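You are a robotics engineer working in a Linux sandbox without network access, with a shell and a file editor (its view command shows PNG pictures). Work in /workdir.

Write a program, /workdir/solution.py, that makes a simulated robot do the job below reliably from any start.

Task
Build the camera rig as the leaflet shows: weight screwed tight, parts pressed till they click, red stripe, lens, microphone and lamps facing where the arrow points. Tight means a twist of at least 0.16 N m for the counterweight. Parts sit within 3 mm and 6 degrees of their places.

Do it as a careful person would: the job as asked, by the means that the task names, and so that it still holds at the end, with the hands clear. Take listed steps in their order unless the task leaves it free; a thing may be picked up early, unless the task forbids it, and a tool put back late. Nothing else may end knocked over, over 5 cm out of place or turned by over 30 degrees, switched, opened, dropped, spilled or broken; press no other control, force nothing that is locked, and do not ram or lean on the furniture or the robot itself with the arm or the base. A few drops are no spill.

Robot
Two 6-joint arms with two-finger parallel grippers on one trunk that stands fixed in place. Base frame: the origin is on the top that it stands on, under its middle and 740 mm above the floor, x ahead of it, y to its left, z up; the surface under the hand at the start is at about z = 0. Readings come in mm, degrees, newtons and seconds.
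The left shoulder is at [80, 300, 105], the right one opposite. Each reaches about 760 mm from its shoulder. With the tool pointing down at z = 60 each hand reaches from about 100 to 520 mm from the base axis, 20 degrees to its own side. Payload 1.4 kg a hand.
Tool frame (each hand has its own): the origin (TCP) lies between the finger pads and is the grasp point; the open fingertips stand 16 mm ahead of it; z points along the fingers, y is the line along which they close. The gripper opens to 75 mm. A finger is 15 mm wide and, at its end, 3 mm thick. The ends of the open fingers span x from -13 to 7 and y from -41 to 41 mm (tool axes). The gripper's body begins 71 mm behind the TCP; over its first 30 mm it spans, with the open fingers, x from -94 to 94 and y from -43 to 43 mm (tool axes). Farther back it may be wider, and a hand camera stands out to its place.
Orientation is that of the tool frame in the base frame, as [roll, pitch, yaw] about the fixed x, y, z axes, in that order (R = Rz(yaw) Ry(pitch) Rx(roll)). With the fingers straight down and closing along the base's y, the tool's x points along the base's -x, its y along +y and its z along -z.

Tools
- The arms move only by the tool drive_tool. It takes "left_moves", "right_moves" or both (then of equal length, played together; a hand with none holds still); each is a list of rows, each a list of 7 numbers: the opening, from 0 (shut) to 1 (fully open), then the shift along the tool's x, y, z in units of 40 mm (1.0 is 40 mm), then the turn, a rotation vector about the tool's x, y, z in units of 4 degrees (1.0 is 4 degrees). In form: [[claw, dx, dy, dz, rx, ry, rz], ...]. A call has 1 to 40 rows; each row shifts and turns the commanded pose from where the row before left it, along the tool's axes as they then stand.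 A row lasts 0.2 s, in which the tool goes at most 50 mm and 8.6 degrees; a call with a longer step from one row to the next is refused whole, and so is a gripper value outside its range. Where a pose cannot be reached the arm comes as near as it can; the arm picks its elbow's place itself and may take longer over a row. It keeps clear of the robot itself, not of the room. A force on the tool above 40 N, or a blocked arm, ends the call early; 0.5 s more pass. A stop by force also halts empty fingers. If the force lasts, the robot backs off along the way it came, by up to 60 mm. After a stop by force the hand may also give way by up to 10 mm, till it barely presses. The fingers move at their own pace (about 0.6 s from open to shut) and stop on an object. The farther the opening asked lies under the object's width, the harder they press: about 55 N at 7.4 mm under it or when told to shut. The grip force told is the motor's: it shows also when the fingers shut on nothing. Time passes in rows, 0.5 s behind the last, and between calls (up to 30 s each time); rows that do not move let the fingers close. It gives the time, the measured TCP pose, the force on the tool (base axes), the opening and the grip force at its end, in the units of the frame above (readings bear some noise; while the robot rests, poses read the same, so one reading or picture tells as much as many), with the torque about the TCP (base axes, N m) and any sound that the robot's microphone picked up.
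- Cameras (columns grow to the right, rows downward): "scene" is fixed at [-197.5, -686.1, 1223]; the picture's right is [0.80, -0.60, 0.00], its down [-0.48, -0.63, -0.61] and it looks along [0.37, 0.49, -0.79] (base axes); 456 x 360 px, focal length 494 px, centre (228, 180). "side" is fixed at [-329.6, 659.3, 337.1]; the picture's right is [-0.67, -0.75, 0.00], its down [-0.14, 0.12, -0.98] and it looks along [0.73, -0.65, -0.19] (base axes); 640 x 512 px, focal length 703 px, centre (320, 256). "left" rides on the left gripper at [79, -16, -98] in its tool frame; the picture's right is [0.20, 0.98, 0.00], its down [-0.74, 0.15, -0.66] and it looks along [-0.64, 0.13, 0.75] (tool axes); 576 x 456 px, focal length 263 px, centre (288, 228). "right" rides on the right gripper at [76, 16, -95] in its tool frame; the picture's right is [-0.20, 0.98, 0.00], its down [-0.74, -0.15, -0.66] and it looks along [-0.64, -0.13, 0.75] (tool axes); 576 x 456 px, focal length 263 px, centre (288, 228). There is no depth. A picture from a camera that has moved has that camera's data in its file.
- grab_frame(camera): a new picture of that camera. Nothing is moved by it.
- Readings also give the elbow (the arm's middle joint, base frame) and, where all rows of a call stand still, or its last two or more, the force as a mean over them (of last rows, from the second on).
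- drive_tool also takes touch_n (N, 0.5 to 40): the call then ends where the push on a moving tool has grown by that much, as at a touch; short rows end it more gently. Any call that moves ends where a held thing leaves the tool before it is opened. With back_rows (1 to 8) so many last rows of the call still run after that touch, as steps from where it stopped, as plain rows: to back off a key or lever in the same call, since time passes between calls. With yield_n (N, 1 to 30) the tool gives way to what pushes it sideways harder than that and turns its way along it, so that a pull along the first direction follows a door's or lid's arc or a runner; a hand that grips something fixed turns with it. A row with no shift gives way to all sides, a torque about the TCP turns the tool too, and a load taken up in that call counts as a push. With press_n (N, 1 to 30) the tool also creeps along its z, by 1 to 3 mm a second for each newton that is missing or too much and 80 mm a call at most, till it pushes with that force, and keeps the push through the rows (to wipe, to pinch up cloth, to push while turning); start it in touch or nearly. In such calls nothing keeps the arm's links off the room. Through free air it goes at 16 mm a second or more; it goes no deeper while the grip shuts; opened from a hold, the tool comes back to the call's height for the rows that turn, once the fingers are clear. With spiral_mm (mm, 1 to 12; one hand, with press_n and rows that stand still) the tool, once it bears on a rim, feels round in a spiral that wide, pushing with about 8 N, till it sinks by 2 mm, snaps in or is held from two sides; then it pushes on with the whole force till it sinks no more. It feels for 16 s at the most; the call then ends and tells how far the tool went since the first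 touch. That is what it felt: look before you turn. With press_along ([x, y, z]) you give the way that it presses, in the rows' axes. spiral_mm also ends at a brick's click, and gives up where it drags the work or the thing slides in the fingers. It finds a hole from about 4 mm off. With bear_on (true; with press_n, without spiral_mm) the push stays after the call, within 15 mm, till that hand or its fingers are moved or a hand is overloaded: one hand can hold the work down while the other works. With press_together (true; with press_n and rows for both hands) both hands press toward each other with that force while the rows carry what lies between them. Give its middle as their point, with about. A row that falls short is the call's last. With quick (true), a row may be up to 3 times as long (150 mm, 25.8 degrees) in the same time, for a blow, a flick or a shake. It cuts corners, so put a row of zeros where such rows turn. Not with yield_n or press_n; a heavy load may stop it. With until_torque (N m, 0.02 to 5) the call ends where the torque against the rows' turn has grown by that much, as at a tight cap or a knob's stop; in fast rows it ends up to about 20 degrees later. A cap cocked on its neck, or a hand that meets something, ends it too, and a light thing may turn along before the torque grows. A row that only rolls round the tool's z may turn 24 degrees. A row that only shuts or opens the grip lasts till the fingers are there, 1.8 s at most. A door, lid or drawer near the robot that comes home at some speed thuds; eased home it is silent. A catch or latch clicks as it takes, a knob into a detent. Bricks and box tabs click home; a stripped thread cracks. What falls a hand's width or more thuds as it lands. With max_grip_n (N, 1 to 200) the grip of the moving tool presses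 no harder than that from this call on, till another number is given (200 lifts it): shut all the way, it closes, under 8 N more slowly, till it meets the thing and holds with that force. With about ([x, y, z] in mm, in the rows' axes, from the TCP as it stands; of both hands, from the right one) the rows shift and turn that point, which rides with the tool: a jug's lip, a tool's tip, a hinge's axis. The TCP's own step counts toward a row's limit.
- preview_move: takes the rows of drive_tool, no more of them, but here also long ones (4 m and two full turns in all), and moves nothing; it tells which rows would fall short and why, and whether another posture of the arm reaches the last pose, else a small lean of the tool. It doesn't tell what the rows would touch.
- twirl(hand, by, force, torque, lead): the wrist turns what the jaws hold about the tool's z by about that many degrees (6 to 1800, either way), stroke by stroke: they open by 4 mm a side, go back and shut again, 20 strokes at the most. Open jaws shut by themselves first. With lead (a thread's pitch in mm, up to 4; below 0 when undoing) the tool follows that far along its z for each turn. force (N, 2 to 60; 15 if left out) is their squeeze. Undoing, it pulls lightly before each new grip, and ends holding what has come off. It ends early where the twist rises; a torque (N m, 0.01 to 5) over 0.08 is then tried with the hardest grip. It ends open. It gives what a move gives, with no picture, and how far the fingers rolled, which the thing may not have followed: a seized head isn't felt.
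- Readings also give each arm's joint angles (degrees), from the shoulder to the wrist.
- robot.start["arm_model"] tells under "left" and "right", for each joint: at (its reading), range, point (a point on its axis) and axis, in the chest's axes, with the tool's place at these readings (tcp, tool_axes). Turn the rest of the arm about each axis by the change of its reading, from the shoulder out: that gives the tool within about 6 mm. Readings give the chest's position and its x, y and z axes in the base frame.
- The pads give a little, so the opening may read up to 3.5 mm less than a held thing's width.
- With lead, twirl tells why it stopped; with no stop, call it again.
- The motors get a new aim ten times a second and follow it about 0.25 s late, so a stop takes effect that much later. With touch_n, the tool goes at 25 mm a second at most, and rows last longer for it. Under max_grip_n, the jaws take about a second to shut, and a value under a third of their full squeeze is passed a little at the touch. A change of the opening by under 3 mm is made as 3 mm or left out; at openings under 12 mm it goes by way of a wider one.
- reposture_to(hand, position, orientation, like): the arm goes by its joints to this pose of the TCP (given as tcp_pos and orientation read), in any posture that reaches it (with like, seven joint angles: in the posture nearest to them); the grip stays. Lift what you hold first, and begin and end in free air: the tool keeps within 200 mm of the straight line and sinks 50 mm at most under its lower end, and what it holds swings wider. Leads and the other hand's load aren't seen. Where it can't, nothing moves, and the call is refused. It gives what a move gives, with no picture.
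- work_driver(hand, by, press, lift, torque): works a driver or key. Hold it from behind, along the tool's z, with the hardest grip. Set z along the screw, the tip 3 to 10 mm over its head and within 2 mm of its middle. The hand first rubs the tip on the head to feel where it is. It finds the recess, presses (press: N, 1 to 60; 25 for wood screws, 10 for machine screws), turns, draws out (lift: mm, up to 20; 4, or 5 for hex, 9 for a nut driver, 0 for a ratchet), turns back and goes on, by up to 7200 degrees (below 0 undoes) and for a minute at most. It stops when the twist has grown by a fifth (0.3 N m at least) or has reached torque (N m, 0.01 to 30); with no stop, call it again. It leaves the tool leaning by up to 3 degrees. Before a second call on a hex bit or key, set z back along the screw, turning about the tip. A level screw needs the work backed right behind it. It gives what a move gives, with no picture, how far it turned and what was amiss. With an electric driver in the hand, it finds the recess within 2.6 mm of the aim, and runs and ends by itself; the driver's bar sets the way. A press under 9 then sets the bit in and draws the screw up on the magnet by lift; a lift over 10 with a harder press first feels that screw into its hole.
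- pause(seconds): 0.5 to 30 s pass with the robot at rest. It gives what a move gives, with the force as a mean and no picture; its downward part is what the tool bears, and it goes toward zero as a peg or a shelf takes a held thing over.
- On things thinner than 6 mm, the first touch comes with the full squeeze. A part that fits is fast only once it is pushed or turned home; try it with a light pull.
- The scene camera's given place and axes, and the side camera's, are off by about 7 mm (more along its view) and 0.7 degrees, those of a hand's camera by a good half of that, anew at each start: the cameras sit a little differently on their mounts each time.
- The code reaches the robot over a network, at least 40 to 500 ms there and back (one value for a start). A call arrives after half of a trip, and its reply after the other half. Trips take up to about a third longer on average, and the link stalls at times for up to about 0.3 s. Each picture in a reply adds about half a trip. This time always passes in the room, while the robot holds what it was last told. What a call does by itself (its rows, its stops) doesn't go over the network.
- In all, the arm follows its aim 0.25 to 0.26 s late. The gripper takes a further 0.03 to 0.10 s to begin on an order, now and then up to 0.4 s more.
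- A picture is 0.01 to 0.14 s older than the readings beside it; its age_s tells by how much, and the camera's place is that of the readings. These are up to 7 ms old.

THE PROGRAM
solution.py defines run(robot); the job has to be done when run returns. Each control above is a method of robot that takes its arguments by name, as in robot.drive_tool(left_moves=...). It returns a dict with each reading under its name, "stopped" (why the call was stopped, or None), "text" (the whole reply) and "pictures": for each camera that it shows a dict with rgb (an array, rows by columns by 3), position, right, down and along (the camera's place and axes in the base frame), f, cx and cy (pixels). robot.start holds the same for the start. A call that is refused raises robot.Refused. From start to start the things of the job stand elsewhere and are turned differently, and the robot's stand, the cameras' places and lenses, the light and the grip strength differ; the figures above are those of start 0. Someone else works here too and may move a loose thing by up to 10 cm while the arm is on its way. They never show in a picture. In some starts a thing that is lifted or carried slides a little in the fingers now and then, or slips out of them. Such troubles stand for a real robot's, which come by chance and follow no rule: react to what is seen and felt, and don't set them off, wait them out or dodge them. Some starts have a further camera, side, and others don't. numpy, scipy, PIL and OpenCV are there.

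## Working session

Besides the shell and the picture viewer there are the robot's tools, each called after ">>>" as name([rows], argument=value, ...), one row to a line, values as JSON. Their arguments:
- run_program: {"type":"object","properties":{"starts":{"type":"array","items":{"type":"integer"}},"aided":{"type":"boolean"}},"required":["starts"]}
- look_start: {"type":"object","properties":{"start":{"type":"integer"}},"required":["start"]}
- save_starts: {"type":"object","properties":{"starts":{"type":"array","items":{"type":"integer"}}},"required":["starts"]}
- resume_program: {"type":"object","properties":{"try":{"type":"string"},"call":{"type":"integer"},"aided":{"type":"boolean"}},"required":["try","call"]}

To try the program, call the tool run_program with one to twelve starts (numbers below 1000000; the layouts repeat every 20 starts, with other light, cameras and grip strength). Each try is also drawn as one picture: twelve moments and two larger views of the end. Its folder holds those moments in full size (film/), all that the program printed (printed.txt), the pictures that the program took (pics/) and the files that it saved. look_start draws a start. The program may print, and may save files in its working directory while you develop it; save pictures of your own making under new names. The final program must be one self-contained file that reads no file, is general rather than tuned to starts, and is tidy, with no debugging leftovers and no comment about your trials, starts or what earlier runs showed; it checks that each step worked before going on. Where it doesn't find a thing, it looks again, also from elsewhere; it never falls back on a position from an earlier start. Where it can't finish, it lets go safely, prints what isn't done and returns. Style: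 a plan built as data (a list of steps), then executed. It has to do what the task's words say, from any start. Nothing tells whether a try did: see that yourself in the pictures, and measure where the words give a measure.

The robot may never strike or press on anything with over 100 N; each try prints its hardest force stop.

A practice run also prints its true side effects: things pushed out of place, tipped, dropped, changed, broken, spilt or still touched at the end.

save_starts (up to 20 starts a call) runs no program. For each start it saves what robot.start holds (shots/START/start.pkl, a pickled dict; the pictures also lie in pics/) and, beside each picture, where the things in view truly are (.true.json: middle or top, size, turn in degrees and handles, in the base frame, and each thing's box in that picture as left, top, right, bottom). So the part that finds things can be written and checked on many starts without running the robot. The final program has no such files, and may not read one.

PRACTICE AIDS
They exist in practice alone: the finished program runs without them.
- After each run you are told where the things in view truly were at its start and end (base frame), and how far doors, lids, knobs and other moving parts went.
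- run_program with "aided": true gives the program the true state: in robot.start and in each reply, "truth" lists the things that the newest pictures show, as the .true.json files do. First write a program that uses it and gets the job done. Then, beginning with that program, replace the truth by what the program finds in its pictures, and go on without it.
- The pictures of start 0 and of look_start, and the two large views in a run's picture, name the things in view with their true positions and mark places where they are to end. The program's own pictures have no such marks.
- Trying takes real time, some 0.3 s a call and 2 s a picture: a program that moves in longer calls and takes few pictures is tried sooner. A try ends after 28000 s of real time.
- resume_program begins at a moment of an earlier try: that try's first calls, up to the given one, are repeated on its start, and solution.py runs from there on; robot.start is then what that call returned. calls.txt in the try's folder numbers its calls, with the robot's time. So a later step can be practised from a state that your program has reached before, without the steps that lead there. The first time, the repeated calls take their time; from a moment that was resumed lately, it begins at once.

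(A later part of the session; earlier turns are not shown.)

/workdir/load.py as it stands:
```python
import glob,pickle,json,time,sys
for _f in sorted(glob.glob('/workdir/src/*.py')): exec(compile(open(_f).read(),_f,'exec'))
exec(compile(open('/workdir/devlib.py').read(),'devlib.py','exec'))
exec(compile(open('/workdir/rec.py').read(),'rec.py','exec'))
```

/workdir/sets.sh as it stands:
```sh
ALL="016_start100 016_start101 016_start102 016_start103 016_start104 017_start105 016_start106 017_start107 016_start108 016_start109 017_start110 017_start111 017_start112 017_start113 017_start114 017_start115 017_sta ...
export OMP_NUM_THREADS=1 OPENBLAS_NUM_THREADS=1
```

```bash
cd /workdir; cat src/h_planning.py src/i_motion.py
```

```text
# ---------------------------------------------------------------- planning moves

HOME = np.array([0, -15, 81, 84, 0, 0], float)
BACK_OFF = 55.0
LIFT = 25.0
ENOUGH_ROOM = 25.0


class Setback(Exception):
    """Something went otherwise than planned, and the step is to be taken up afresh."""


class Miss(Setback):
    """A setback that has left everything where it is known to be."""


class Room:
    """What one arm has to keep clear of, as rounded boxes, above the table."""

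    def __init__(self, world, arm, without=(), alone=False):
        """alone is for plans that are carried out when the other arm is out of the way."""
        self.arm, self.boxes = arm, []
        for body in world.known():
            if body not in without and body.parent is not arm:
                place = body.place()
                for T, low, high, rounding in body.part.boxes:
                    self.add(place @ T, low, high, rounding)
        self.add(pose(), (-15, -15, 0), (15, 15, 85), 40)
        self.add(pose(100 * EZ, rot(EY, -22)), (-5, -5, 0), (5, 5, 700), 25)
        for other in world.arms:
            self.add(other.base, (-20, -25, -100), (30, 25, 10), 30)
            if other is not arm and not alone:
                self.add_arm(other, other.joints())

    def add_arm(self, arm, q):
        self.add(arm.tool_at(q), (-80, -45, -190), (90, 45, 0), 25)
        for ball in arm.link_balls(q):
            self.add(pose(), ball[:3], ball[:3], ball[3] + 10)

    def add(self, T, low, high, rounding):
        middle, half = apply(T, np.add(low, high) / 2), np.subtract(high, low) / 2
        reach = np.abs(T[:3, :3]) @ half + rounding + ENOUGH_ROOM
        self.boxes.append([np.float32(v) for v in (middle, T[:3, :3], half, rounding, reach)])

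    def clearance(self, balls, table=True):
        """The least distance from each set of balls to anything, up to ENOUGH_ROOM."""
        low, high = (balls[..., :3] - balls[..., 3:]).min(1), (balls[..., :3] + balls[..., 3:]).max(1)
        least = np.minimum(low[:, 2] if table else np.full(len(balls), np.inf), ENOUGH_ROOM)
        for middle, R, half, rounding, reach in self.boxes:
            near = np.flatnonzero(((low < middle + reach) & (high > middle - reach)).all(1) & (least > -5))
            if len(near):
                out = np.abs((balls[near, :, :3] - middle).reshape(-1, 3) @ R) - half
                deepest = np.minimum(np.maximum(np.maximum(out[:, 0], out[:, 1]), out[:, 2]), 0)
                np.maximum(out, 0, out=out)
                distance = (np.sqrt(np.einsum('ij,ij->i', out, out)) + deepest).reshape(len(near), -1)
                least[near] = np.minimum(least[near], (distance - balls[near, :, 3]).min(1) - rounding)
        return least

    def arm_clearance(self, q, balls):
        """The clearance of the links and of these balls on the tool, at each of the joint angles q."""
        return np.minimum(self.clearance(self.arm.link_balls(q)), self.clearance(carried(self.arm.tool_at(q), balls)))

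    def route(self, goal, balls, searches=((300, 0), (500, 7))):
        """Joint angles to go through, so that the arm and the balls on its tool stay clear.

        If no plain way will do, each of the searches has so many tries and lets the arm come this much closer."""
        arm, start = self.arm, self.arm.joints()
        ends = self.arm_clearance(np.array([start, goal]), balls)

        def raised(q, share):
            return q + share * (HOME - q) * [0, 1, 1, 1, 1, 0]

        def above(q, height):
            higher = arm.solve(shifted(arm.tool_at(q), height * EZ))
            return higher if arm.margin(higher) > 2 else raised(q, height / 200)

        def free(a, b, closer=0):
            q = joint_steps(arm, a, b, 14, 5)
            tips = arm.tool_at(np.r_[[start, goal], q])[:, :3, 3]
            away = np.linalg.norm(tips[2:, None] - tips[:2], axis=2)
            needed = np.minimum((np.minimum(0.8 * ends, ends - 1) + 0.15 * away).min(1), ENOUGH_ROOM - 5)
            return (self.arm_clearance(q, balls) >= needed - np.minimum(closer, np.abs(needed) / 2 + 1)).all()

        options = [[]] + [[raised((start + goal) / 2, share)] for share in (0.3, 0.6)]
        options += [[above(start, height), above(goal, height)] for height in (50, 100)]
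        options += [[raised(start, share), raised(goal, share)] for share in (0.3, 0.6, 1)]
        options += [[above(start, 70), raised(start, share), raised(goal, share), above(goal, 70)] for share in (0.7, 1)]
        for vias in options:
            if all(arm.margin(q) > 0 for q in vias) and all(map(free, [start, *vias], [*vias, goal])):
                return [start, *vias, goal]
        for tries, closer in searches:
            trees = [[[q]] + [[q, up] for up in (above(q, 30), above(q, 80)) if free(q, up, closer)] for q in (start, goal)]
            corners = explore(trees, lambda a, b: free(a, b, closer), tries)
            if corners:
                return corners
        raise Setback(f'there is no clear way for the {arm.name} arm')

    def ways_out(self, tools, balls, rises):
        """How an open hand best leaves the tool poses: two poses on its way, and the least room along it.

        It backs off along its fingers or, where rises allows it, goes straight up."""
        arm, poses, rooms = self.arm, [], []
        for way, allowed in ((-tools[:, :3, 2], True), (np.broadcast_to(EZ, (len(tools), 3)), rises)):
            stages = np.array([tools, tools])
            stages[..., :3, 3] += np.array([20, BACK_OFF])[:, None, None] * way
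            stages = arm.eased(stages)
            q = arm.solve(stages)
            lean = np.degrees(np.arccos(np.minimum((stages[0, :, :3, 1] * tools[:, :3, 1]).sum(1), 1)))
            room = np.where((arm.margin(q).min(0) > 0) & (lean < 12) & allowed, ENOUGH_ROOM, -np.inf)
            if rooms:
                room[rooms[0] > 12] = -np.inf
            for stage, allowance in zip(q, (2, 6)):
                live = np.flatnonzero(room > 0)
                room[live] = np.minimum(room[live], self.arm_clearance(stage[live], balls) - allowance - lean[live] / 4)
            poses.append(stages)
            rooms.append(room)
        return np.where((rooms[0] >= rooms[1])[:, None, None], *poses), np.maximum(*rooms)

    def grasp_costs(self, part, places, depth, wanted=True, skew=0):
        """For each place of a part and each grasp: the cost of taking it there, and in which of its like poses.

        depth is how far it has to go straight up. skew is a turn of the tool that the part is left to follow."""
        arm = self.arm
        tools = places[:, None, None] @ part.symmetries[:, None] @ (part.grasps @ pose(R=rot(EX, skew)))
        costs = np.full(tools.shape[:3], np.inf)
        possible = np.broadcast_to(wanted, costs.shape) & (tools[..., 2, 2] < 0.3)
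        for grip in dict.fromkeys(part.grips):
            index = np.nonzero(possible & [grip is other for other in part.grips])
            q = arm.solve(np.array([tools[index], pose((depth + 1) * EZ) @ tools[index]]))
            margin, balls = arm.margin(q).min(0), arm.hand_balls(grip.opening(0))
            room = np.where(margin > 0, ENOUGH_ROOM, 0)
            room[room > 1] = self.arm_clearance(q[0, room > 1], balls)
            if (room > 1).any():
                index, margin, q, room = tuple(i[room > 1] for i in index), margin[room > 1], q[0, room > 1], room[room > 1]
                rises = part.rises[index[2]] & (places[index[0], 2, 2] > 0.97)
                lifted = arm.solve(arm.eased(pose((depth + LIFT) * EZ) @ tools[index]))
                room = np.min([room, self.ways_out(tools[index], balls, rises)[1],
                               np.where(arm.margin(lifted) > 0, self.arm_clearance(lifted, balls) - 2, 0)], 0)
                strain = 6 / (margin + 3) + 6 / (np.abs(room) + 2) + 8 / (q[:, 2] + 1) + abs(skew) / 6
                costs[index] = np.where(room > 1, strain, np.inf)
        return costs.min(1), costs.argmin(1)


def explore(trees, free, tries):
    """Grows two trees of ways through joint angles, from a start and from a goal. Returns a way between them, or None."""
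    ends, chance = np.array([tree[0][0] for tree in trees]), np.random.default_rng(0)
    low = np.maximum(np.minimum(ends.min(0) - (25, 0, 0, 0, 20, 30), (90, -35, 45, 45, 0, 90)), JOINT_RANGES[:, 0] + 4)
    high = np.minimum(np.maximum(ends.max(0) + (25, 0, 0, 0, 20, 30), (-90, 5, 100, 95, 0, -90)), JOINT_RANGES[:, 1] - 4)

    def distance(a, b):
        return norm((a - b) * (1, 1, 1, 0.6, 0.5, 0.3))

    for k in range(tries):
        own, other, aim = trees[k % 2], trees[1 - k % 2], chance.uniform(low, high)
        way = min(own, key=lambda way: distance(way[-1], aim))
        q = way[-1] + (aim - way[-1]) * min(1, chance.uniform(5, 45) / distance(way[-1], aim))
        if free(way[-1], q):
            own.append(way + [q])
            back = min(other, key=lambda way: distance(way[-1], q))
            if free(q, back[-1]):
                rest, corners = (own[-1] + back[::-1])[::-1 if k % 2 else 1], []
                while len(rest) > 1:
                    corners.append(rest[0])
                    rest = rest[next((j for j in range(len(rest) - 1, 1, -1) if free(rest[0], rest[j])), 1):]
                return corners + rest
    return None


def joint_steps(arm, start, goal, mm, degrees):
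    """Joint angles from start (left out) to goal, in steps of the tool no longer than given."""
    shares = np.linspace(0, 1, 25)
    tools = arm.tool_at(start + shares[:, None] * (goal - start))
    steps = np.array([gap(a, b) for a, b in zip(tools, tools[1:])]) / (mm, degrees)
    effort = np.r_[0, np.cumsum(steps.max(1) + 1e-6)]
    marks = np.linspace(0, effort[-1], int(np.ceil(effort[-1])) + 1)[1:]
    return start + np.interp(marks, effort, shares)[:, None] * (goal - start)


# ---------------------------------------------------------------- moving the hands

PARKED = np.array([50, -15, 81, 84, 0, 0], float)
MIRROR = np.array([-1, 1, 1, 1, -1, -1])


def mirrored(arm, q):
    """Joint angles written for the left arm, for either arm."""
    return np.array(q, float) * (1 if arm.side > 0 else MIRROR)


class Hands:
    """Moves the tools to true poses, always from where they were last read."""

    def __init__(self, robot, world):
        self.robot, self.world = robot, world

    def rows(self, arm, steps, **options):
        """Plays steps of the tool (mm and radians, in its own axes), in as many calls as it takes."""
        rows = [[float(v) for v in (arm.claw / FULL_OPENING, *(step[:3] / 40), *(np.degrees(step[3:]) / 4))]
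                for step in steps]
        for k in range(0, len(rows), 40):
            reply = self.robot.drive_tool(**{f'{arm.name}_moves': rows[k:k + 40]}, **options)
            self.world.read(reply)
            self.notice_slips()
            if reply['stopped'] or 'out of reach' in reply['text']:
                break
        return reply

    def notice_slips(self):
        for body in self.world.known():
            if body.held and body.parent.claw == 0 and body.parent.opening < min(0.4 * body.parent.grip.width, 3):
                self.world.doubt(body)
                body.T = body.parent = None
                raise Setback(f'the {body.name} slipped out of the fingers')

    def steer(self, arm, readings, **options):
        aims = [arm.reading]
        for aim in readings:
            start, count = aims[-1], int(1 + max(np.divide(gap(aims[-1], aim), (45, 8.2))))
            aims += [between(start, aim, (k + 1) / count) for k in range(count)]
        return self.rows(arm, list(map(difference, aims, aims[1:])), **options)

    def drive(self, arm, poses, **options):
        return self.steer(arm, arm.readings_for(np.array(poses)), **options)

    def line(self, arm, goal, mm=12.0, **options):
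        start = arm.place()
        distance, angle = gap(start, goal)
        count = int(min(40, 1 + max(distance / mm, angle / 4)))
        return self.drive(arm, [between(start, goal, (k + 1) / count) for k in range(count)], **options)

    def shift(self, arm, by, mm=4.0):
        return self.line(arm, shifted(arm.place(), by), mm)

    def settle(self, arm, goal, mm=0.8, tries=5, point=(0, 0, 0)):
        """Creeps up on a pose until a point on the tool reads right; in height it may be three times as far off."""
        for attempt in range(tries):
            off = apply(goal, point) - apply(arm.place(), point)
            if norm(off * (1, 1, 0.33)) < mm and gap(arm.place(), goal)[1] < 1 + mm / 2:
                return
            self.line(arm, between(arm.place(), goal, 0.6 if attempt and norm(off) < 3 else 1), 4)

    def grip(self, arm, opening, **options):
        arm.claw = opening
        return self.rows(arm, [np.zeros(6)], **options)

    def push(self, arm, point, newtons, mm, enough=lambda: False):
        """Takes a point on the tool straight down, by mm at most, until it bears with a force or enough(); eases off.

        The force is told from how far the soft joints trail their aim. What they give aside is made up for."""
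        start = arm.place()
        down = difference(*arm.readings_for(np.array([start, shifted(start, -EZ)])))
        give = difference(arm.reading, arm.lead(-EZ, point))

        def sinking(T):
            return (point - apply(T @ inv(start), point))[2]

        softness, sent, drift = sinking(nudged(start, give)), np.zeros(6), np.zeros(6)
        aimed = sunk = load = 0.0
        while load < newtons and sunk < mm and not enough():
            aimed += 3
            aim = aimed * down + max(load - 2, 0) * (give - softness * down) + drift
            if self.rows(arm, [(aim - sent) / 2] * 2)['stopped']:
                return
            sent, sunk = aim, sinking(arm.place())
            load = (aimed - sunk) / softness
            drift += 0.6 * difference(arm.place(), shifted(start, -sunk * EZ))
            drift /= max(1, norm(drift / spread(5, 3)))
        if load > 3:
            self.rows(arm, [((sunk - 0.15 * load) * down - sent) / 4] * 4)

    def feel_round(self, arm):
        """Lets the held thing feel for its hole from the rim."""
        along = [float(v) for v in arm.place()[:3, :3].T @ -EZ]
        if not self.rows(arm, np.zeros((6, 6)), press_n=8, press_along=along, spiral_mm=7)['stopped']:
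            self.shift(arm, 3 * EZ)

    def burden(self, arm, swing=0.0):
        """Balls that fill the hand and what it holds, which may swing this far, in the tool's frame."""
        held, balls = self.world.held_by(arm), arm.hand_balls(max(arm.opening, arm.claw))
        return np.r_[balls, carried(held.T, held.part.balls) + (0, 0, 0, swing)] if held else balls

    def follow(self, arm, corners):
        """Goes through joint angles, slowing at each corner."""
        path = []
        for a, b in zip(corners, corners[1:]):
            steps = joint_steps(arm, a, b, 28, 7)
            path += [(2 * a + steps[0]) / 3, *steps[:-1], (2 * b + np.r_[[a], steps][-2]) / 3, b]
        if self.steer(arm, arm.readings_at(np.array(path), 2))['stopped']:
            self.grip(arm, arm.claw)
            raise Setback(f'the {arm.name} arm was stopped on its way')

    def travel(self, arm, goal):
        """Takes the arm to joint angles by a clear way."""
        for _ in range(3):
            self.follow(arm, Room(self.world, arm).route(goal, self.burden(arm)))
            distance, angle = gap(arm.place(), arm.tool_at(goal))
            if distance < 15 and angle < 4:
                return
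        raise Setback(f'the {arm.name} arm did not get where it was sent')

    def rise(self, arm):
        """Takes a low hand straight up, if there is room for that."""
        tool = arm.place()
        if tool[2, 3] < 150:
            q = arm.solve(arm.eased(np.array([shifted(tool, z * EZ) for z in np.linspace(0, 160 - tool[2, 3], 8)])))
            room = Room(self.world, arm).arm_clearance(q, self.burden(arm))
            if arm.margin(q[1:]).min() > 0 and room.min() > min(room[0] - 1, 5):
                self.steer(arm, arm.readings_at(q[1:], 1))

    def park(self, arm):
        if np.abs(arm.joints() - mirrored(arm, PARKED)).max() > 10:
            self.travel(arm, mirrored(arm, PARKED))

    def make_way(self, arm):
        self.park(self.world.other(arm))
```

```bash
cd /workdir; cat src/g_search.py; cat t26.py t34.py; cat o3.txt | tail -40
```

```text
# ---------------------------------------------------------------- finding things


class Silhouettes:
    """Scores poses of a part by how well the colours in some views agree with it."""

    def __init__(self, views, cameras, known):
        """cameras are the views' poses. known lists (part, pose) of things that hide or explain pixels."""
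        self.views, self.cameras, self.depths, self.unexplained = views, cameras, [], []
        for view, camera in zip(views, cameras):
            h, w = view.blind.shape
            scene = [(part.shape, inv(camera) @ T) for part, T in known]
            depth, stuff = cast(view.rays(np.mgrid[2.5:w:6, 2.5:h:6].T.reshape(-1, 2)), scene)
            depth += np.where(stuff == STUFF['print'], -15, 8)
            depth = cv2.resize(np.float32(depth).reshape(-(-h // 6), -1), (w, h), interpolation=cv2.INTER_NEAREST)
            depth[view.blind] = depth[[0, -1]] = depth[:, [0, -1]] = -np.inf
            masks = np.zeros((FAMILY.max() + 1, h, w), np.uint8)
            for shape, T in (entry for entry, (part, _) in zip(scene, known) if part.exact):
                points = apply(T, shape.rims)
                ahead = points[:, 2] > 15
                pixels = np.clip(view.project(points), -4000, 4000).round().astype(np.int32)
                for k in np.unique(shape.owner[ahead]):
                    cv2.fillConvexPoly(masks[FAMILY[shape.stuff[k]]], cv2.convexHull(pixels[ahead & (shape.owner == k)]), 1)
            self.depths.append(depth)
            self.unexplained.append(np.array([cv2.dilate(mask, np.ones((3, 3), np.uint8)) == 0 for mask in masks]))

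    def lookup(self, k, points, stuff, perfect=False):
        """The likeness of points, given in the frame of view k's camera, to their stuff."""
        view = self.views[k]
        h, w = view.blind.shape
        scale = np.float32(view.f) / np.maximum(points[..., 2], np.float32(0.01))
        x = np.clip(points[..., 0] * scale + np.float32(view.centre[0] + 0.5), 0, w - 1).astype(np.int32)
        y = np.clip(points[..., 1] * scale + np.float32(view.centre[1] + 0.5), 0, h - 1).astype(np.int32)
        pixel = y * w + x
        value = np.int8(25) if perfect else view.likeness.take(stuff * h * w + pixel)
        telling = (value < 0) | self.unexplained[k].take(FAMILY[stuff] * h * w + pixel)
        return value * (telling & (points[..., 2] < self.depths[k].take(pixel)))

    def score(self, part, poses, perfect=False):
        """The area that agrees, less what disagrees or spills into the halo; if perfect, all the area in view."""
        skin, total = part.skin, np.zeros(len(poses))
        for k, camera in enumerate(self.cameras):
            T = (inv(camera) @ poses).astype(np.float32)
            middle = T[:, :3, :3] @ part.shape.middle + T[:, :3, 3]
            radius, view = part.shape.radius, self.views[k]
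            near = np.flatnonzero((np.abs(middle[:, :2]) - radius < (middle[:, 2:] + radius) * view.centre / view.f).all(1))
            T, middle = T[near], middle[near]
            facing = (-(middle[:, None] @ T[:, :3, :3])[:, 0] @ DIRECTIONS.T).argmax(1)
            turn, shift = T[:, :3, :3].transpose(0, 2, 1), T[:, None, :3, 3]
            areas = skin.areas[facing]
            gain = (self.lookup(k, skin.points.astype(np.float32) @ turn + shift, skin.stuff, perfect) * areas).sum(1)
            if not perfect:
                gain -= areas.sum(1) * np.maximum(self.lookup(k, skin.halos[facing] @ turn + shift, skin.main), 0).mean(1)
            closeness = (400 / np.maximum(np.linalg.norm(middle, axis=1), 80)) ** 1.5
            total[near] += closeness * gain / 25
        return total

    def around(self, part, T, cov):
        """The best pose near T, drawn with the covariance of a step from it."""
        chance = np.random.default_rng(0)
        values, vectors = np.linalg.eigh(cov)
        root = vectors * np.sqrt(np.maximum(values, 0))
        mean, width = np.zeros(6), 1.5 * np.eye(6)
        for _ in range(9):
            draws = mean + chance.normal(size=(400, 6)) @ width
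            steps = draws @ root.T
            scores = self.score(part, T @ stepped(steps))
            scores -= 0.004 * np.abs(scores).max() * (draws ** 2).sum(1)
            best = draws[np.argsort(-scores)[:40]]
            mean, width = best.mean(0), np.linalg.cholesky(1.3 * np.cov(best.T) + 1e-4 * np.eye(6)).T
        return nudged(T, root @ mean)

    def spots(self, stuff, heights, size, unlikely):
        """Places above the table at which the views agree with a stuff, the best first."""
        grid = np.mgrid[110:690:6, -720:720:6].astype(np.float32).transpose(1, 2, 0)
        votes = np.full(grid.shape[:2], -np.inf)
        for height in heights:
            points = np.concatenate([grid, np.full_like(grid[..., :1], height)], -1)
            layer = sum(np.maximum(self.lookup(k, apply(inv(camera), points), stuff), -9.0)
                        for k, camera in enumerate(self.cameras))
            votes = np.maximum(votes, layer)
        far = np.hypot(grid[..., 0] - 60, 1.3 * np.maximum(np.abs(grid[..., 1]) - 300, 0)) > 640
        votes[far | unlikely(points)] = -10
        votes = ndimage.gaussian_filter(np.maximum(votes, -10), 1.3)
        while votes.max() > 3:
            spot = grid[np.unravel_index(votes.argmax(), votes.shape)]
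            votes[np.linalg.norm(grid - spot, axis=2) < size] = 0
            yield spot


def stepped(steps):
    """The poses that these steps lead to."""
    T = np.tile(np.eye(4), (len(steps), 1, 1))
    T[:, :3, :3], T[:, :3, 3] = Rotation.from_rotvec(steps[:, 3:]).as_matrix(), steps[:, :3]
    return T


SIDES_DOWN = [np.eye(3), rot(EX, 90), rot(EX, -90), rot(EY, 90), rot(EY, -90), rot(EX, 180)]
UPRIGHT = np.diag(spread((8, 8, 0.01), (0.01, 0.01, 5)) ** 2)


class Finder:
    """Looks for one body in views whose cameras are placed, given the other bodies."""

    def __init__(self, world, views, body):
        self.views, self.body, self.part = views, body, body.part
        self.loose, self.chance = len(self.part.grasps) > 0, np.random.default_rng(0)
        self.others = [other for other in world.known() if other is not body]
        self.floors = [other for other in self.others if other.name in ('board', 'foot') and self.part.exact]
        self.floors *= body.name not in ('board', 'foot')
        known = [(b.part, b.place()) for b in self.others if b.name != 'board' or not self.part.exact]
        self.silhouettes = Silhouettes(views, [view.T for view in views], known)

    def rested(self, poses):
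        """The poses, raised or lowered until the part lies on the table, the board or the foot."""
        points = carried(poses, self.part.balls)[..., :3]
        floor = np.full(points.shape[:2], BOARD_TOP if self.body.name == 'foot' else 0.0)
        for other in self.floors:
            _, _, high, rounding = other.part.boxes[0]
            over = (np.abs(apply(inv(other.place()), points)[..., :2]) < high[:2]).all(2)
            floor[over] = np.maximum(floor[over], other.place()[2, 3] + high[2] + rounding)
        poses = poses.copy()
        poses[:, 2, 3] += (floor - points[..., 2]).max(1)
        return poses

    def seeds(self, place, scatter, copies, lean=0):
        """Poses of the part on each of its sides and at many headings, with its middle about a place."""
        sides = np.repeat(SIDES_DOWN[:6 if self.loose else 1], 18 * copies, 0)
        steps = self.chance.normal(size=(len(sides), 6)) * spread(scatter, 0)
        steps[:, :2] += place[:2]
        steps[:, 5] = np.arange(len(sides)) * np.radians(20 / copies)
        poses = stepped(steps)
        leans = stepped(self.chance.normal(size=steps.shape) * spread(0, (lean, lean, 0)))
        poses[:, :3, :3] = leans[:, :3, :3] @ poses[:, :3, :3] @ sides
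        return self.rested(poses @ pose(-self.part.shape.middle))

    def evolve(self, poses, scales, parents, brood):
        """Betters the poses by random steps of these scales, from ever fewer parents. Returns them with their scores."""
        shape, chance, scores = self.part.shape, self.chance, self.rate(poses)
        for scale, keep in zip(scales, np.geomspace(*parents, len(scales)).round()):
            chosen = self.distinct(poses, scores, keep)
            poses, scores = poses[chosen], scores[chosen]
            children = np.repeat(poses, brood // keep, 0)
            steps = scale * chance.normal(size=(len(children), 6)) * chance.uniform(0.3, 1.2, (len(children), 1))
            steps *= spread(5 + 0.12 * (shape.high - shape.low), (18, 18, min(18, 1000 / shape.radius)))
            steps[:, 3:5] *= self.loose * (chance.random((len(children), 1)) < 0.4)
            steps[:, 3:] *= chance.random((len(children), 1)) < 0.7
            children = children @ pose(shape.middle)
            children[:, :3, 3] += (children[:, :3, :3] @ steps[:, :3, None])[:, :, 0]
            children[:, :3, :3] = stepped(steps)[:, :3, :3] @ children[:, :3, :3]
            children = self.rested(children @ pose(-shape.middle))
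            poses, scores = np.r_[poses, children], np.r_[scores, self.rate(children)]
        return poses, scores

    def sites(self):
        """Places at which the colours speak for the part, the best first, each with its rough score."""
        shape, found = self.part.shape, []
        size = np.clip(0.5 * shape.radius, 22, 60)
        heights = np.linspace(6, BOARD_TOP + 0.8 * shape.high[2], 4)
        for spot in itertools.islice(self.silhouettes.spots(self.part.skin.main, heights, size, self.unlikely), 32):
            poses, scores = self.evolve(self.seeds(spot, 4, 1), (1, 0.8, 0.6, 0.4), (5, 2), 40)
            found.append((scores.max(), poses[scores.argmax()]))
        places = []
        for score, T in sorted(found, key=lambda site: -site[0]):
            middle = apply(T, shape.middle)
            if score > 0 and all(norm((middle - place)[:2]) > size for place in places):
                places.append(middle)
                yield score, T

    def candidates(self, T, count):
        """The distinct poses about the place of T that explain the colours best."""
        place = apply(T, self.part.shape.middle)
        seeds = np.r_[[T], self.seeds(place, 5, 4), self.seeds(place, 5, 6, 22 * self.loose)]
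        poses, scores = self.evolve(seeds, np.geomspace(1, 0.12, 11), (24, 2 * count), 240 if self.loose else 100)
        return poses[self.distinct(poses, scores, count, 2)]

    def rate(self, poses):
        """The colour score: a little less for poses that lean or lie, much less inside a tub or the leaflet."""
        scores = self.silhouettes.score(self.part, poses)
        lean = np.arccos(np.minimum(np.abs(poses[:, 2, :3]).max(1), 1))
        doubt = 0.12 * np.minimum(lean, 0.3) + 0.02 * (poses[:, 2, 2] < 0.7)
        return scores - np.abs(scores) * (doubt + 0.8 * self.unlikely(poses[:, :3] @ np.r_[self.part.shape.middle, 1]))

    def unlikely(self, points):
        """Whether points lie in a tub, the leaflet or the robot's shoulders."""
        inside = np.hypot(points[..., 0] - 80, np.abs(points[..., 1]) - 300) < 95
        for other in (other for other in self.others if not other.part.exact):
            xy = apply(inv(other.place()), points)[..., :2]
            inside |= ((xy > other.shape.low[:2]) & (xy < other.shape.high[:2])).all(-1)
        return inside

    def distinct(self, poses, scores, count, apartness=1):
        """Indices of the best poses, leaving out those close to a better one."""
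        shape, chosen, free = self.part.shape, [], scores.copy()
        probes = np.c_[shape.middle + 0.5 * shape.radius * np.r_[np.eye(3), -np.eye(3)], np.ones(6)].T
        marks = (poses @ probes)[:, :3]
        while len(chosen) < count and np.isfinite(free.max()):
            chosen.append(free.argmax())
            near = np.flatnonzero(np.linalg.norm(marks.mean(2) - marks[chosen[-1]].mean(1), axis=1) < shape.radius)
            like = (poses[chosen[-1]] @ self.part.symmetries @ probes)[:, None, :3]
            apart = np.linalg.norm(marks[near] - like, axis=2).max(2).min(0)
            free[near[apart < apartness * min(0.25 * shape.radius, 20)]] = -np.inf
        return chosen

    def polish(self, T, cov):
        """Fits the pose to the edges in the views. Returns it with its outline's length and the share found."""
        shape, start = self.part.shape, T
        sizes = [view.sees(view.project(apply(inv(view.T) @ T, self.part.skin.points))).mean()
                 / norm(view.T[:3, 3] - apply(T, shape.middle)) for view in self.views]
        views = [self.views[k] for k in np.argsort(sizes)[::-1][:6] if sizes[k] > 0]
        scenes = [[(b.shape, inv(view.T) @ b.place()) for b in self.others] for view in views]
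        prior, outlines = np.linalg.inv(cov), []
        for blur in (3, 1.8, 1.1, 0.8):
            outlines = [(view, Outline(view, [(shape, inv(view.T) @ T), *scene], 0, most=200))
                        for view, scene in zip(views, scenes)]
            outlines = [(view, outline) for view, outline in outlines if outline.weight.sum() > 1]
            for view, outline in outlines:
                outline.match(view, int(1.5 + 2.6 * blur))
            for _ in range(4):
                terms = [outline.evidence(view, inv(view.T) @ T, blur, shape.radius) for view, outline in outlines]
                T = nudged(T, np.linalg.solve(prior + sum(H for H, _ in terms),
                                              prior @ difference(T, start) + sum(g for _, g in terms)))
        shown = np.array([outline.support(view, inv(view.T) @ T) for view, outline in outlines] + [(1e-3, 0)])
        return T, shown[:, 0].sum(), np.average(shown[:, 1], weights=shown[:, 0])

    def agreement(self, T):
        """From -1 to 1: how well the colours agree with a pose."""
        score, most = [self.silhouettes.score(self.part, T[None], perfect)[0] for perfect in (False, True)]
        return score / (most + 0.1 * self.part.skin.areas.sum(1).mean())

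    def denies(self, T):
        """Whether the views would show the body at this pose, and do not."""
        score, most = [self.silhouettes.score(self.part, T[None], perfect)[0] for perfect in (False, True)]
        return most > 0.2 * self.part.skin.areas.sum(1).mean() and score < 0.1 * most

    def pinched(self, T):
        """Whether the held body would lie between the fingertips at this pose."""
        pads = apply(inv(T) @ self.body.parent.place(), np.outer((-15, -5, 5, 14), EZ))
        return self.part.shape.clearance(pads).min() < 3

    def near(self, T, cov):
        """The fit that suits the views best, of T and of the poses that it may have moved to. A leap needs clear edges."""
        guesses = [T] + [self.silhouettes.around(self.part, T, scale ** 2 * cov) for scale in (0.4, 1)]
        options = [(-np.inf, (T, 0, 0))]
        for guess, bonus in zip(guesses, (0.06, 0, 0)):
            found, length, share = fit = self.polish(guess, 0.1 * cov)
            if (self.part.stray(T, found) < 8 or (share > 0.65 and length > 12)) and (not self.body.held or self.pinched(found)):
                options.append(((length * share + 5) / (length + 15) + 0.3 * self.agreement(found) + bonus, fit))
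        return max(options, key=lambda option: option[0])[1]

    def fit_on_floor(self, T, cov):
        """Polishes a pose, but does not let it sink into what it lies on."""
        fit = self.polish(T, cov)
        if fit[2] > 0.45 and self.part.stray(T, fit[0]) > 6:
            fit = self.polish(fit[0], cov)
        T = self.rested(fit[0][None])[0]
        if T[2, 3] > fit[0][2, 3] + 2:
            return self.polish(T, freedom(T, pose(apply(T, self.part.shape.middle)), spread((4, 4, 0.01), (0.3, 0.3, 4))))
        return fit

    def merit(self, T, length, share):
        least_share, least_agreement = (0.5, 0.15) if self.part.exact else (0.2, 0.4)
        fitting = length > 12 and share > least_share and self.agreement(T) > least_agreement
        return self.rate(T[None])[0] * share ** 2 if fitting else 0

    def best(self, candidates):
        """The merit and the fit of the best of the candidates and of its like turned round."""
        cov = np.diag(spread(8, 8) ** 2) if self.loose else UPRIGHT
        fits = [self.fit_on_floor(T, cov) for T in candidates]
        if len(self.part.symmetries) == 1 and self.part.exact:
            T = max(fits, key=lambda fit: self.merit(*fit))[0]
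            fits.append(self.fit_on_floor(T @ turned(pose(), rot(EZ, 180), self.part.shape.middle), cov))
        return max(((self.merit(*fit), fit) for fit in fits), key=lambda option: option[0])

    def search(self, guesses):
        """The best pose of the guesses and at the sites, and whether it stands flat; or None."""
        merit, fit = self.best(guesses) if len(guesses) else (0, None)
        for rough, T in itertools.islice(self.sites(), 8):
            if merit > 1.3 * rough or (merit > 0 and not self.part.exact) or (merit > 0.6 * rough and fit[2] > 0.88):
                break
            merit, fit = max((merit, fit), self.best(self.candidates(T, 4)), key=lambda option: option[0])
        if merit <= 0:
            return None
        T = fit[0]
        if self.loose and angle_between(T[:3, 2], EZ) < 12:
            level = turned(T, turn_between(T[:3, 2], EZ), apply(T, self.part.shape.middle))
            flat = self.polish(self.rested(level[None])[0], UPRIGHT)
            if flat[2] > fit[2] - 0.1 and self.merit(*flat) > 0.6 * merit:
                return flat[0], True
        return T, not self.loose
from cal import *
cv2.setNumThreads(1)
for run in sys.argv[1:]:
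    job,V,r=calibrated(run); w=job.world; E=job.eyes; t=time.time()
    E.rounds=1; E.look_round=lambda: V; E.calibrate=lambda *a:None; job.find(PLAN[0])
    pickle.dump(snapshot(job),open(f'v/found_{run}.pkl','wb'))
    print(run,'%.0f'%(time.time()-t),compare(w,r.truth(),True),flush=True)
from cal import *
cv2.setNumThreads(1)
for run in sys.argv[1:]:
    t=time.time(); job,V,r=calibrated(run); print(run,'%.0f'%(time.time()-t),compare(job.world,r.truth()),flush=True)
016_start100 31 
016_start101 84 
016_start102 39 
016_start103 167 napk![6, -13, 1, 0, 0]
016_start104 63 
017_start105 46 lamp![-347, -22, -15, 157, 100]
016_start106 32 
017_start107 30 
016_start108 30 towe![3, 17, 1, 1, 0]
016_start109 46 
017_start110 55 weig![1, -2, 1, 0, 123]
017_start111 32 weig![-2, 0, 2, 0, -5]
017_start112 27 napk![5, -12, 1, 0, 0]
017_start113 31 napk![4, -22, 1, 0, 0]
017_start114 26 
017_start115 45 
017_start116 64 napk![4, -17, 0, 0, 0]
Traceback (most recent call last):
  File "/workdir/t26.py", line 5, in <module>
    E.rounds=1; E.look_round=lambda: V; E.calibrate=lambda *a:None; job.find(PLAN[0])
                                                                    ~~~~~~~~^^^^^^^^^
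  File "/workdir/src/l_job.py", line 251, in find
    raise Miss('the foot and its board were not found')
load.Miss: the foot and its board were not found
Traceback (most recent call last):
  File "/workdir/t26.py", line 5, in <module>
    E.rounds=1; E.look_round=lambda: V; E.calibrate=lambda *a:None; job.find(PLAN[0])
                                                                    ~~~~~~~~^^^^^^^^^
  File "/workdir/src/l_job.py", line 251, in find
    raise Miss('the foot and its board were not found')
load.Miss: the foot and its board were not found
007_start3 65 napk![6, -17, 1, 1, 0]
008_start1 69 
015_start1 65 
015_start2 36 
```

```bash
cd /workdir; . ./sets.sh; cat cal.py; ls v/cal_*.pkl; cat o1.txt | tail; timeout 550 python t34.py 017_start117 017_start118 017_start119 007_start0
```

```text
from load import *
import os
_P=[]
_mp=make_parts
def cached_parts():
    import hashlib
    h=hashlib.md5(b''.join(open(f'/workdir/src/{n}.py','rb').read() for n in('b_shapes','c_parts'))).hexdigest()[:8]; f=f'/workdir/v/parts_{h}.pkl'
    if not _P:
        if not os.path.exists(f): pickle.dump(_mp(),open(f,'wb'))
        _P.append(pickle.load(open(f,'rb')))
    return _P[0]
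import load; load.make_parts=cached_parts
def calibrated(run):
    r=Replay(run); job=Job(Recorder(r)); w=job.world; V=survey_views(r,w); f=f'/workdir/v/cal_{run}.pkl'
    if os.path.exists(f): restore(job,pickle.load(open(f,'rb'))); job.eyes.place_cameras(V)
    else: job.eyes.calibrate(V,job.foot,job.board); pickle.dump(snapshot(job),open(f,'wb'))
    return job,V,r
def show(job,V,body):
    F=Finder(job.world,V,body)
    for rough,T in itertools.islice(F.sites(),5):
        m,f=F.best(F.candidates(T,4)); print('  site',apply(T,body.shape.middle).round(),'rough %.0f'%rough,'->',np.r_[apply(f[0],body.shape.middle),rpy(f[0])[3:]].round(),'len %.0f share %.2f agree %.2f rate %.0f merit %.0f'%(f[1],f[2],F.agreement(f[0]),F.rate(f[0][None])[0],m))
def world_line(w): return ' '.join('%s%s'%(b.name[:4],np.r_[b.middle(),rpy(b.place())[3:]].round().astype(int).tolist() if b.found else '?') for b in w.bodies)
v/cal_007_start3.pkl
v/cal_008_start1.pkl
v/cal_015_start1.pkl
v/cal_015_start2.pkl
v/cal_016_start100.pkl
v/cal_016_start101.pkl
v/cal_016_start102.pkl
v/cal_016_start103.pkl
v/cal_016_start104.pkl
v/cal_016_start106.pkl
v/cal_016_start108.pkl
v/cal_016_start109.pkl
v/cal_017_start105.pkl
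v/cal_017_start107.pkl
v/cal_017_start110.pkl
v/cal_017_start111.pkl
v/cal_017_start112.pkl
v/cal_017_start113.pkl
v/cal_017_start114.pkl
v/cal_017_start115.pkl
v/cal_017_start116.pkl
v/cal_017_start117.pkl
v/cal_017_start118.pkl
017_start117 2 foot:MISSING board:MISSING stand:MISSING
017_start118 2 foot:MISSING board:MISSING stand:MISSING
017_start119 5 foot:MISSING board:MISSING stand:MISSING
007_start0 10 foot:1.0 boar:1.6 stand:MISSING
```

```bash
cd /workdir; . ./sets.sh; rm v/cal_017_start11[789].pkl; cat load.py | head -60; cat devlib.py | head -80; ls runs/017_start117 runs/017_start117/pics | head -60
```

```text
import glob,pickle,json,time,sys
for _f in sorted(glob.glob('/workdir/src/*.py')): exec(compile(open(_f).read(),_f,'exec'))
exec(compile(open('/workdir/devlib.py').read(),'devlib.py','exec'))
exec(compile(open('/workdir/rec.py').read(),'rec.py','exec'))

import pickle, time
from PIL import Image
np.set_printoptions(precision=2,suppress=True,linewidth=180)
NAMES={'rig foot':'foot','lamp filter':'filter','counterweight':'weight','column':'column','cross rail':'rail','camera':'camera','microphone':'microphone','video lamp':'lamp','filter stand':'stand','prep board':'board','camera rig leaflet':'leaflet','napkin tub':'napkin tub','towel tub':'towel tub','laundry tub':'laundry tub'}
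def truth_pose(t,parts):
    part=parts[NAMES[t['name']]]; R=rot(EZ,t['yaw'])
    return pose(np.array(t['centre'])-R@part.shape.middle,R)
def draw(view,scene,s=2,creases=False,box=None,gamma=0.7,ks=None):
    a=(255*(view.rgb/255.)**gamma).astype(np.uint8); a[view.blind]=a[view.blind]*[1,.8,.8]
    a=cv2.resize(a,None,fx=s,fy=s,interpolation=cv2.INTER_CUBIC)
    for k in (range(len(scene)) if ks is None else ks):
        o=Outline(view,scene,k,creases,2000)
        for p,f in zip(o.pixels,o.faint):
            cv2.circle(a,tuple(np.round(((p+.5)*s-.5)*16).astype(int)),12 if s>1.5 else 6,(0,255,255) if f else (0,255,0),-1,cv2.LINE_AA,4)
    a=a[::-1,::-1]
    if box: a=a[int(box[1]*s):int(box[3]*s),int(box[0]*s):int(box[2]*s)]
    return np.ascontiguousarray(a)
def tile(ims,out='/workdir/v/a.png',W=1800):
    x=y=hh=0; pos=[]
    for im in ims:
        if x+im.shape[1]>W: x=0;y+=hh;hh=0
        pos.append((x,y)); x+=im.shape[1]; hh=max(hh,im.shape[0])
    O=Image.new('RGB',(max(p[0]+im.shape[1] for p,im in zip(pos,ims)),y+hh))
    for im,p in zip(ims,pos): O.paste(Image.fromarray(im),p)
    O.save(out)
def overlay(world,view,s=1,**k):
    return draw(view,[(b.shape,inv(view.T)@b.place()) for b in world.known()],s,**k)
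def rpy(T): return np.r_[T[:3,3],Rotation.from_matrix(T[:3,:3]).as_euler('xyz',degrees=True)].round(1)
def dd(d): return np.r_[d[:3],np.degrees(d[3:])].round(2)
class Replay:
    """Feeds recorded replies back, whatever the arguments."""
    class Refused(Exception): pass
        s.log=pickle.load(open(path if path.endswith('.pkl') else f'/workdir/runs/{path}/log.pkl','rb')); s.start=s.log[0][2]; s.i=1
    def __getattr__(s,name):
        def f(**k):
            n,_,r=s.log[s.i]; assert n==name,(s.i,n,name); s.i+=1; return r
        return f
    def truth(s):
        seen={}
        for _,_,r in s.log[:60]:
            for t in (r.get('truth') or []):
                if t['name'] in NAMES: seen[t['name']+str(t['centre'])]=t
        return list(seen.values())
def survey_views(r,w,count=18):
    V=[]
    while len(V)<count:
        n,k,rep=r.log[r.i]
        if n=='grab_frame': V.append(w.snap(w.arms[k['camera']=='right']))
        else: w.read(getattr(r,n)())
    return V
def compare(w,TR,short=False):
    out=[]; f=[t for t in TR if t['name']=='rig foot']; off=(w.bodies[0].middle()-f[0]['centre'])*(1,1,0) if f and w.bodies[0].found else 0
    for b in w.bodies:
        if not b.found:
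            out.append(b.name+':MISSING'); continue
        c=[t for t in TR if NAMES[t['name']]==b.name]
        if not c: continue
        T=b.place(); m=apply(T,b.shape.middle if b.name!='leaflet' else (0,96.5,133))-off
        t=min(c,key=lambda t:norm(m-t['centre'])); per=360/len(b.part.symmetries)
        yaw=np.degrees(np.arctan2(T[1,0],T[0,0])); e=np.r_[m-t['centre'],(yaw-t['yaw']+per/2)%per-per/2,angle_between(T[:3,2],EZ)-t['tilt']]
        if b.name=='weight' or t['tilt']>60: e[3]=0
        bad=abs(e).max()>(4 if b.part.exact else 12)
        if bad or not short: out.append(b.name[:4]+('!%s'%e.round(0).astype(int).tolist() if bad else ':%.1f'%abs(e).max()))
    return ' '.join(out)
runs/017_start117:
calls.txt
checks.pkl
film
film.png
log.pkl
pics
printed.txt
solution.py
trace.txt

runs/017_start117/pics:
000_left.json
000_left.png
000_right.json
000_right.png
000_scene.json
000_scene.png
000_side.json
000_side.png
006_left.json
006_left.png
008_left.json
008_left.png
011_left.json
011_left.png
013_left.json
013_left.png
015_left.json
015_left.png
018_left.json
018_left.png
020_left.json
020_left.png
023_left.json
023_left.png
025_left.json
025_left.png
029_right.json
029_right.png
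032_right.json
032_right.png
035_right.json
035_right.png
037_right.json
037_right.png
039_right.json
039_right.png
042_right.json
042_right.png
044_right.json
044_right.png
047_right.json
047_right.png
049_right.json
049_right.png
```

```bash
cd /workdir; cat src/f_world.py
```

```text
# ---------------------------------------------------------------- where everything is


class Body:
    """One thing. Its pose T is given in its parent's frame: the base, a hand or another body."""

    def __init__(self, name, part):
        self.name, self.part = name, part
        self.T = self.parent = self.slots = None

    @property
    def shape(self):
        return self.part.shape

    @property
    def found(self):
        return self.T is not None and (self.parent.found if isinstance(self.parent, Body) else True)

    @property
    def held(self):
        return isinstance(self.parent, Arm)

    def correct(self, step):
        if self.T is not None:
            self.T = nudged(self.T, step)

    def place(self):
        return self.T if self.parent is None else self.parent.place() @ self.T

    def middle(self):
        return apply(self.place(), self.shape.middle)

    def jacobian(self, size):
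        J = np.zeros((6, size)) if self.parent is None else adjoint(inv(self.T)) @ self.parent.jacobian(size)
        J[:, self.slots] += np.eye(6)
        return J


class World:
    """A joint estimate (a Kalman filter) of the arms' errors and the bodies' poses."""

    def __init__(self, robot):
        self.robot, self.heard = robot, ''
        self.members, self.bodies, self.doubted, self.cov = [], [], {}, np.zeros((0, 0))
        self.arms = [self.add(Arm(name, robot.start), Arm.SPREAD) for name in ('left', 'right')]
        for arm in self.arms:
            J = arm.jacobian(len(self.cov))[:3]
            self.cov = self.posterior(J.T @ J / 3.0 ** 2)

    def add(self, member, deviations):
        size = len(self.cov)
        member.slots = np.arange(size, size + len(deviations))
        self.cov = np.pad(self.cov, (0, len(deviations)))
        self.cov[member.slots, member.slots] = np.square(deviations)
        self.members.append(member)
        return member

    def new_body(self, name, part):
        self.bodies.append(self.add(Body(name, part), np.zeros(6)))
        return self.bodies[-1]

    def known(self):
        return [body for body in self.bodies if body.found]

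    def doubt(self, body):
        """Marks a body as one to be searched for, with where it was last thought to be."""
        self.doubted[body] = body.place() if body.found else None

    def clicked(self):
        return 'snap' in self.heard or 'click' in self.heard

    def other(self, arm):
        return self.arms[1 - self.arms.index(arm)]

    def held_by(self, arm):
        return next((body for body in self.known() if body.parent is arm), None)

    def solids(self, body):
        """The solids of a body and of all that is on it, in its frame."""
        riders = [other for other in self.bodies if other.parent is body]
        return body.shape.solids + [solid.moved(rider.T) for rider in riders for solid in self.solids(rider)]

    def put(self, body, T, deviations, parent=None):
        """Sets a body's pose afresh; the deviations are along and about its parent's axes."""
        body.T, body.parent = T, parent
        self.cov[body.slots], self.cov[:, body.slots] = 0, 0
        self.loosen(body, deviations)

    def rename(self, body, like):
        """Describes a symmetric body by a like pose."""
        A = adjoint(inv(like))
        body.T = body.T @ like
        self.cov[body.slots] = A @ self.cov[body.slots]
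        self.cov[:, body.slots] = self.cov[:, body.slots] @ A.T

    def loosen(self, body, deviations):
        """Allows for a body having moved; in a hand it turns about the pads."""
        frame = pose() if body.held else pose(body.T[:3, 3])
        self.cov[np.ix_(body.slots, body.slots)] += freedom(body.T, frame, deviations)

    def unsettle(self, arm, deviations):
        """Allows for an arm being bent by more than the model tells."""
        rest = arm.slots[Arm.REST]
        self.cov[rest, rest] += np.square(deviations)

    def posterior(self, information):
        cov = np.linalg.solve(np.eye(len(self.cov)) + self.cov @ information, self.cov)
        return (cov + cov.T) / 2

    def read(self, reply):
        self.heard += str(reply.get('heard', ''))
        for arm in self.arms:
            self.stand(arm, tool_reading(reply, arm.name))
            arm.opening = reply[f'{arm.name}_opening']

    def stand(self, arm, reading):
        """Takes the arm to stand at this reading. Its leftover error fades as it moves."""
        distance, angle = gap(arm.reading, reading)
        keep, rest = np.exp(-distance / 250 - angle / 40 - 0.003), arm.slots[Arm.REST]
        arm.reading = reading
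        arm.errors[Arm.REST] *= keep
        self.cov[rest] *= keep
        self.cov[:, rest] *= keep
        self.cov[rest, rest] += (1 - keep ** 2) * Arm.REST_SPREAD ** 2

    def snap(self, arm):
        """A new view from a hand's camera."""
        reply = self.robot.grab_frame(camera=arm.name)
        self.heard += str(reply.get('heard', ''))
        view = View(reply['pictures'][arm.name])
        view.arm, view.reading, view.opening = arm, arm.reading, arm.opening
        view.robot = np.concatenate([arm.link_balls(arm.joints())[:-3]] + [a.balls() for a in self.arms if a is not arm])
        self.mount_camera(view)
        return view

    def mount_camera(self, view):
        """Places a view's camera as now estimated, and blinds it where the robot shows."""
        arm = view.arm
        view.T = arm.place(view.reading) @ arm.mount
        doubt = np.sqrt(self.cov.diagonal()[arm.slots[Arm.MOUNT]][:3].max())
        view.hide([apply(inv(arm.mount), piece) for piece in finger_outlines(view.opening)],
                  carried(inv(view.T), view.robot), int(3 + 3 * doubt))

    def links(self, arm, bodies):
        """Each body's pose in the arm's camera, and its step for a step of each unknown."""
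        size, back = len(self.cov), inv(arm.place() @ arm.mount)
        camera = adjoint(inv(arm.mount)) @ arm.jacobian(size)
        camera[:, arm.slots[Arm.MOUNT]] += np.eye(6)
        seen = [back @ body.place() for body in bodies]
        return seen, [body.jacobian(size) - adjoint(inv(T)) @ camera for body, T in zip(bodies, seen)]

    def shift(self, step):
        for member in self.members:
            member.correct(step[member.slots])

    def hints(self, view, bodies):
        """Searches by colour for bodies whose outline is too uncertain to be matched at once.

        Returns a step of the unknowns that fits what it found, and the information to start from."""
        size, known = len(self.cov), self.known()
        information, pull = np.zeros((size, size)), np.zeros(size)
        seen, links = self.links(view.arm, known)
        scene = [(body.shape, T) for body, T in zip(known, seen)]
        for body in bodies:
            k, cov = known.index(body), self.posterior(information)
            outline, doubt = Outline(view, scene, k), links[k] @ cov @ links[k].T
            if outline.weight.sum() > 10 and outline.doubt(view, seen[k], doubt) > 3:
                others = [(b.part, T) for b, T in zip(known, seen) if b is not body and b.name != 'board']
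                expected = nudged(seen[k], links[k] @ cov @ pull)
                found = Silhouettes([view], [np.eye(4)], others).around(body.part, expected, doubt)
                weight = np.diag(spread(2.5, np.degrees(2.5 / body.shape.radius)) ** -2)
                information += links[k].T @ weight @ links[k]
                pull += links[k].T @ weight @ difference(seen[k], found)
        return self.posterior(information) @ pull, information

    def fit(self, view, doubtful=(), ignored=()):
        """Updates the estimate by the edges in a view, unless they disagree with it.

        Returns for each body how much of its outline should show, and what share of that does."""
        arm, bodies, size = view.arm, self.known(), len(self.cov)
        self.stand(arm, view.reading)
        moved, information = self.hints(view, doubtful)
        self.shift(moved)
        shown, fitting = {}, {body: body not in ignored for body in bodies}
        for stage, least_blur in enumerate((1.6, 1.2, 0.9, 0.7, 0.7)):
            seen, links = self.links(arm, bodies)
            scene = [(body.shape, T) for body, T in zip(bodies, seen)]
            cov, outlines, blurs = self.posterior(information), {}, {}
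            for k, body in enumerate(bodies):
                outline = Outline(view, scene, k) if body.part.exact and body not in ignored else None
                if outline and outline.weight.sum() > 2:
                    doubt = outline.doubt(view, seen[k], links[k] @ cov @ links[k].T)
                    blurs[k] = np.clip(1.5 * doubt, least_blur, 6 / (1 + stage))
                    outline.match(view, int(1.5 + 2.6 * blurs[k]))
                    outlines[k] = outline
            for _ in range(3):
                information, pull = np.zeros((size, size)), np.zeros(size)
                for k, outline in outlines.items():
                    if fitting[bodies[k]]:
                        H, g = outline.evidence(view, seen[k], blurs[k], bodies[k].shape.radius)
                        information += links[k].T @ H @ links[k]
                        pull += links[k].T @ g
                step = self.posterior(information) @ (pull + information @ moved) - moved
                self.shift(step)
                moved += step
                seen = [nudged(T, link @ step) for T, link in zip(seen, links)]
            shown = {bodies[k]: outline.support(view, seen[k]) for k, outline in outlines.items()}
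            if stage >= 2:
                fitting.update({body: share > 0.5 for body, (_, share) in shown.items()})
            if stage >= 3 and max(blurs.values(), default=0) < 0.8:
                break
        if sum(length * (share - 0.6) for length, share in shown.values()) > 0:
            self.cov = self.posterior(information)
        else:
            self.shift(-moved)
        view.T = arm.place() @ arm.mount
        return shown
```

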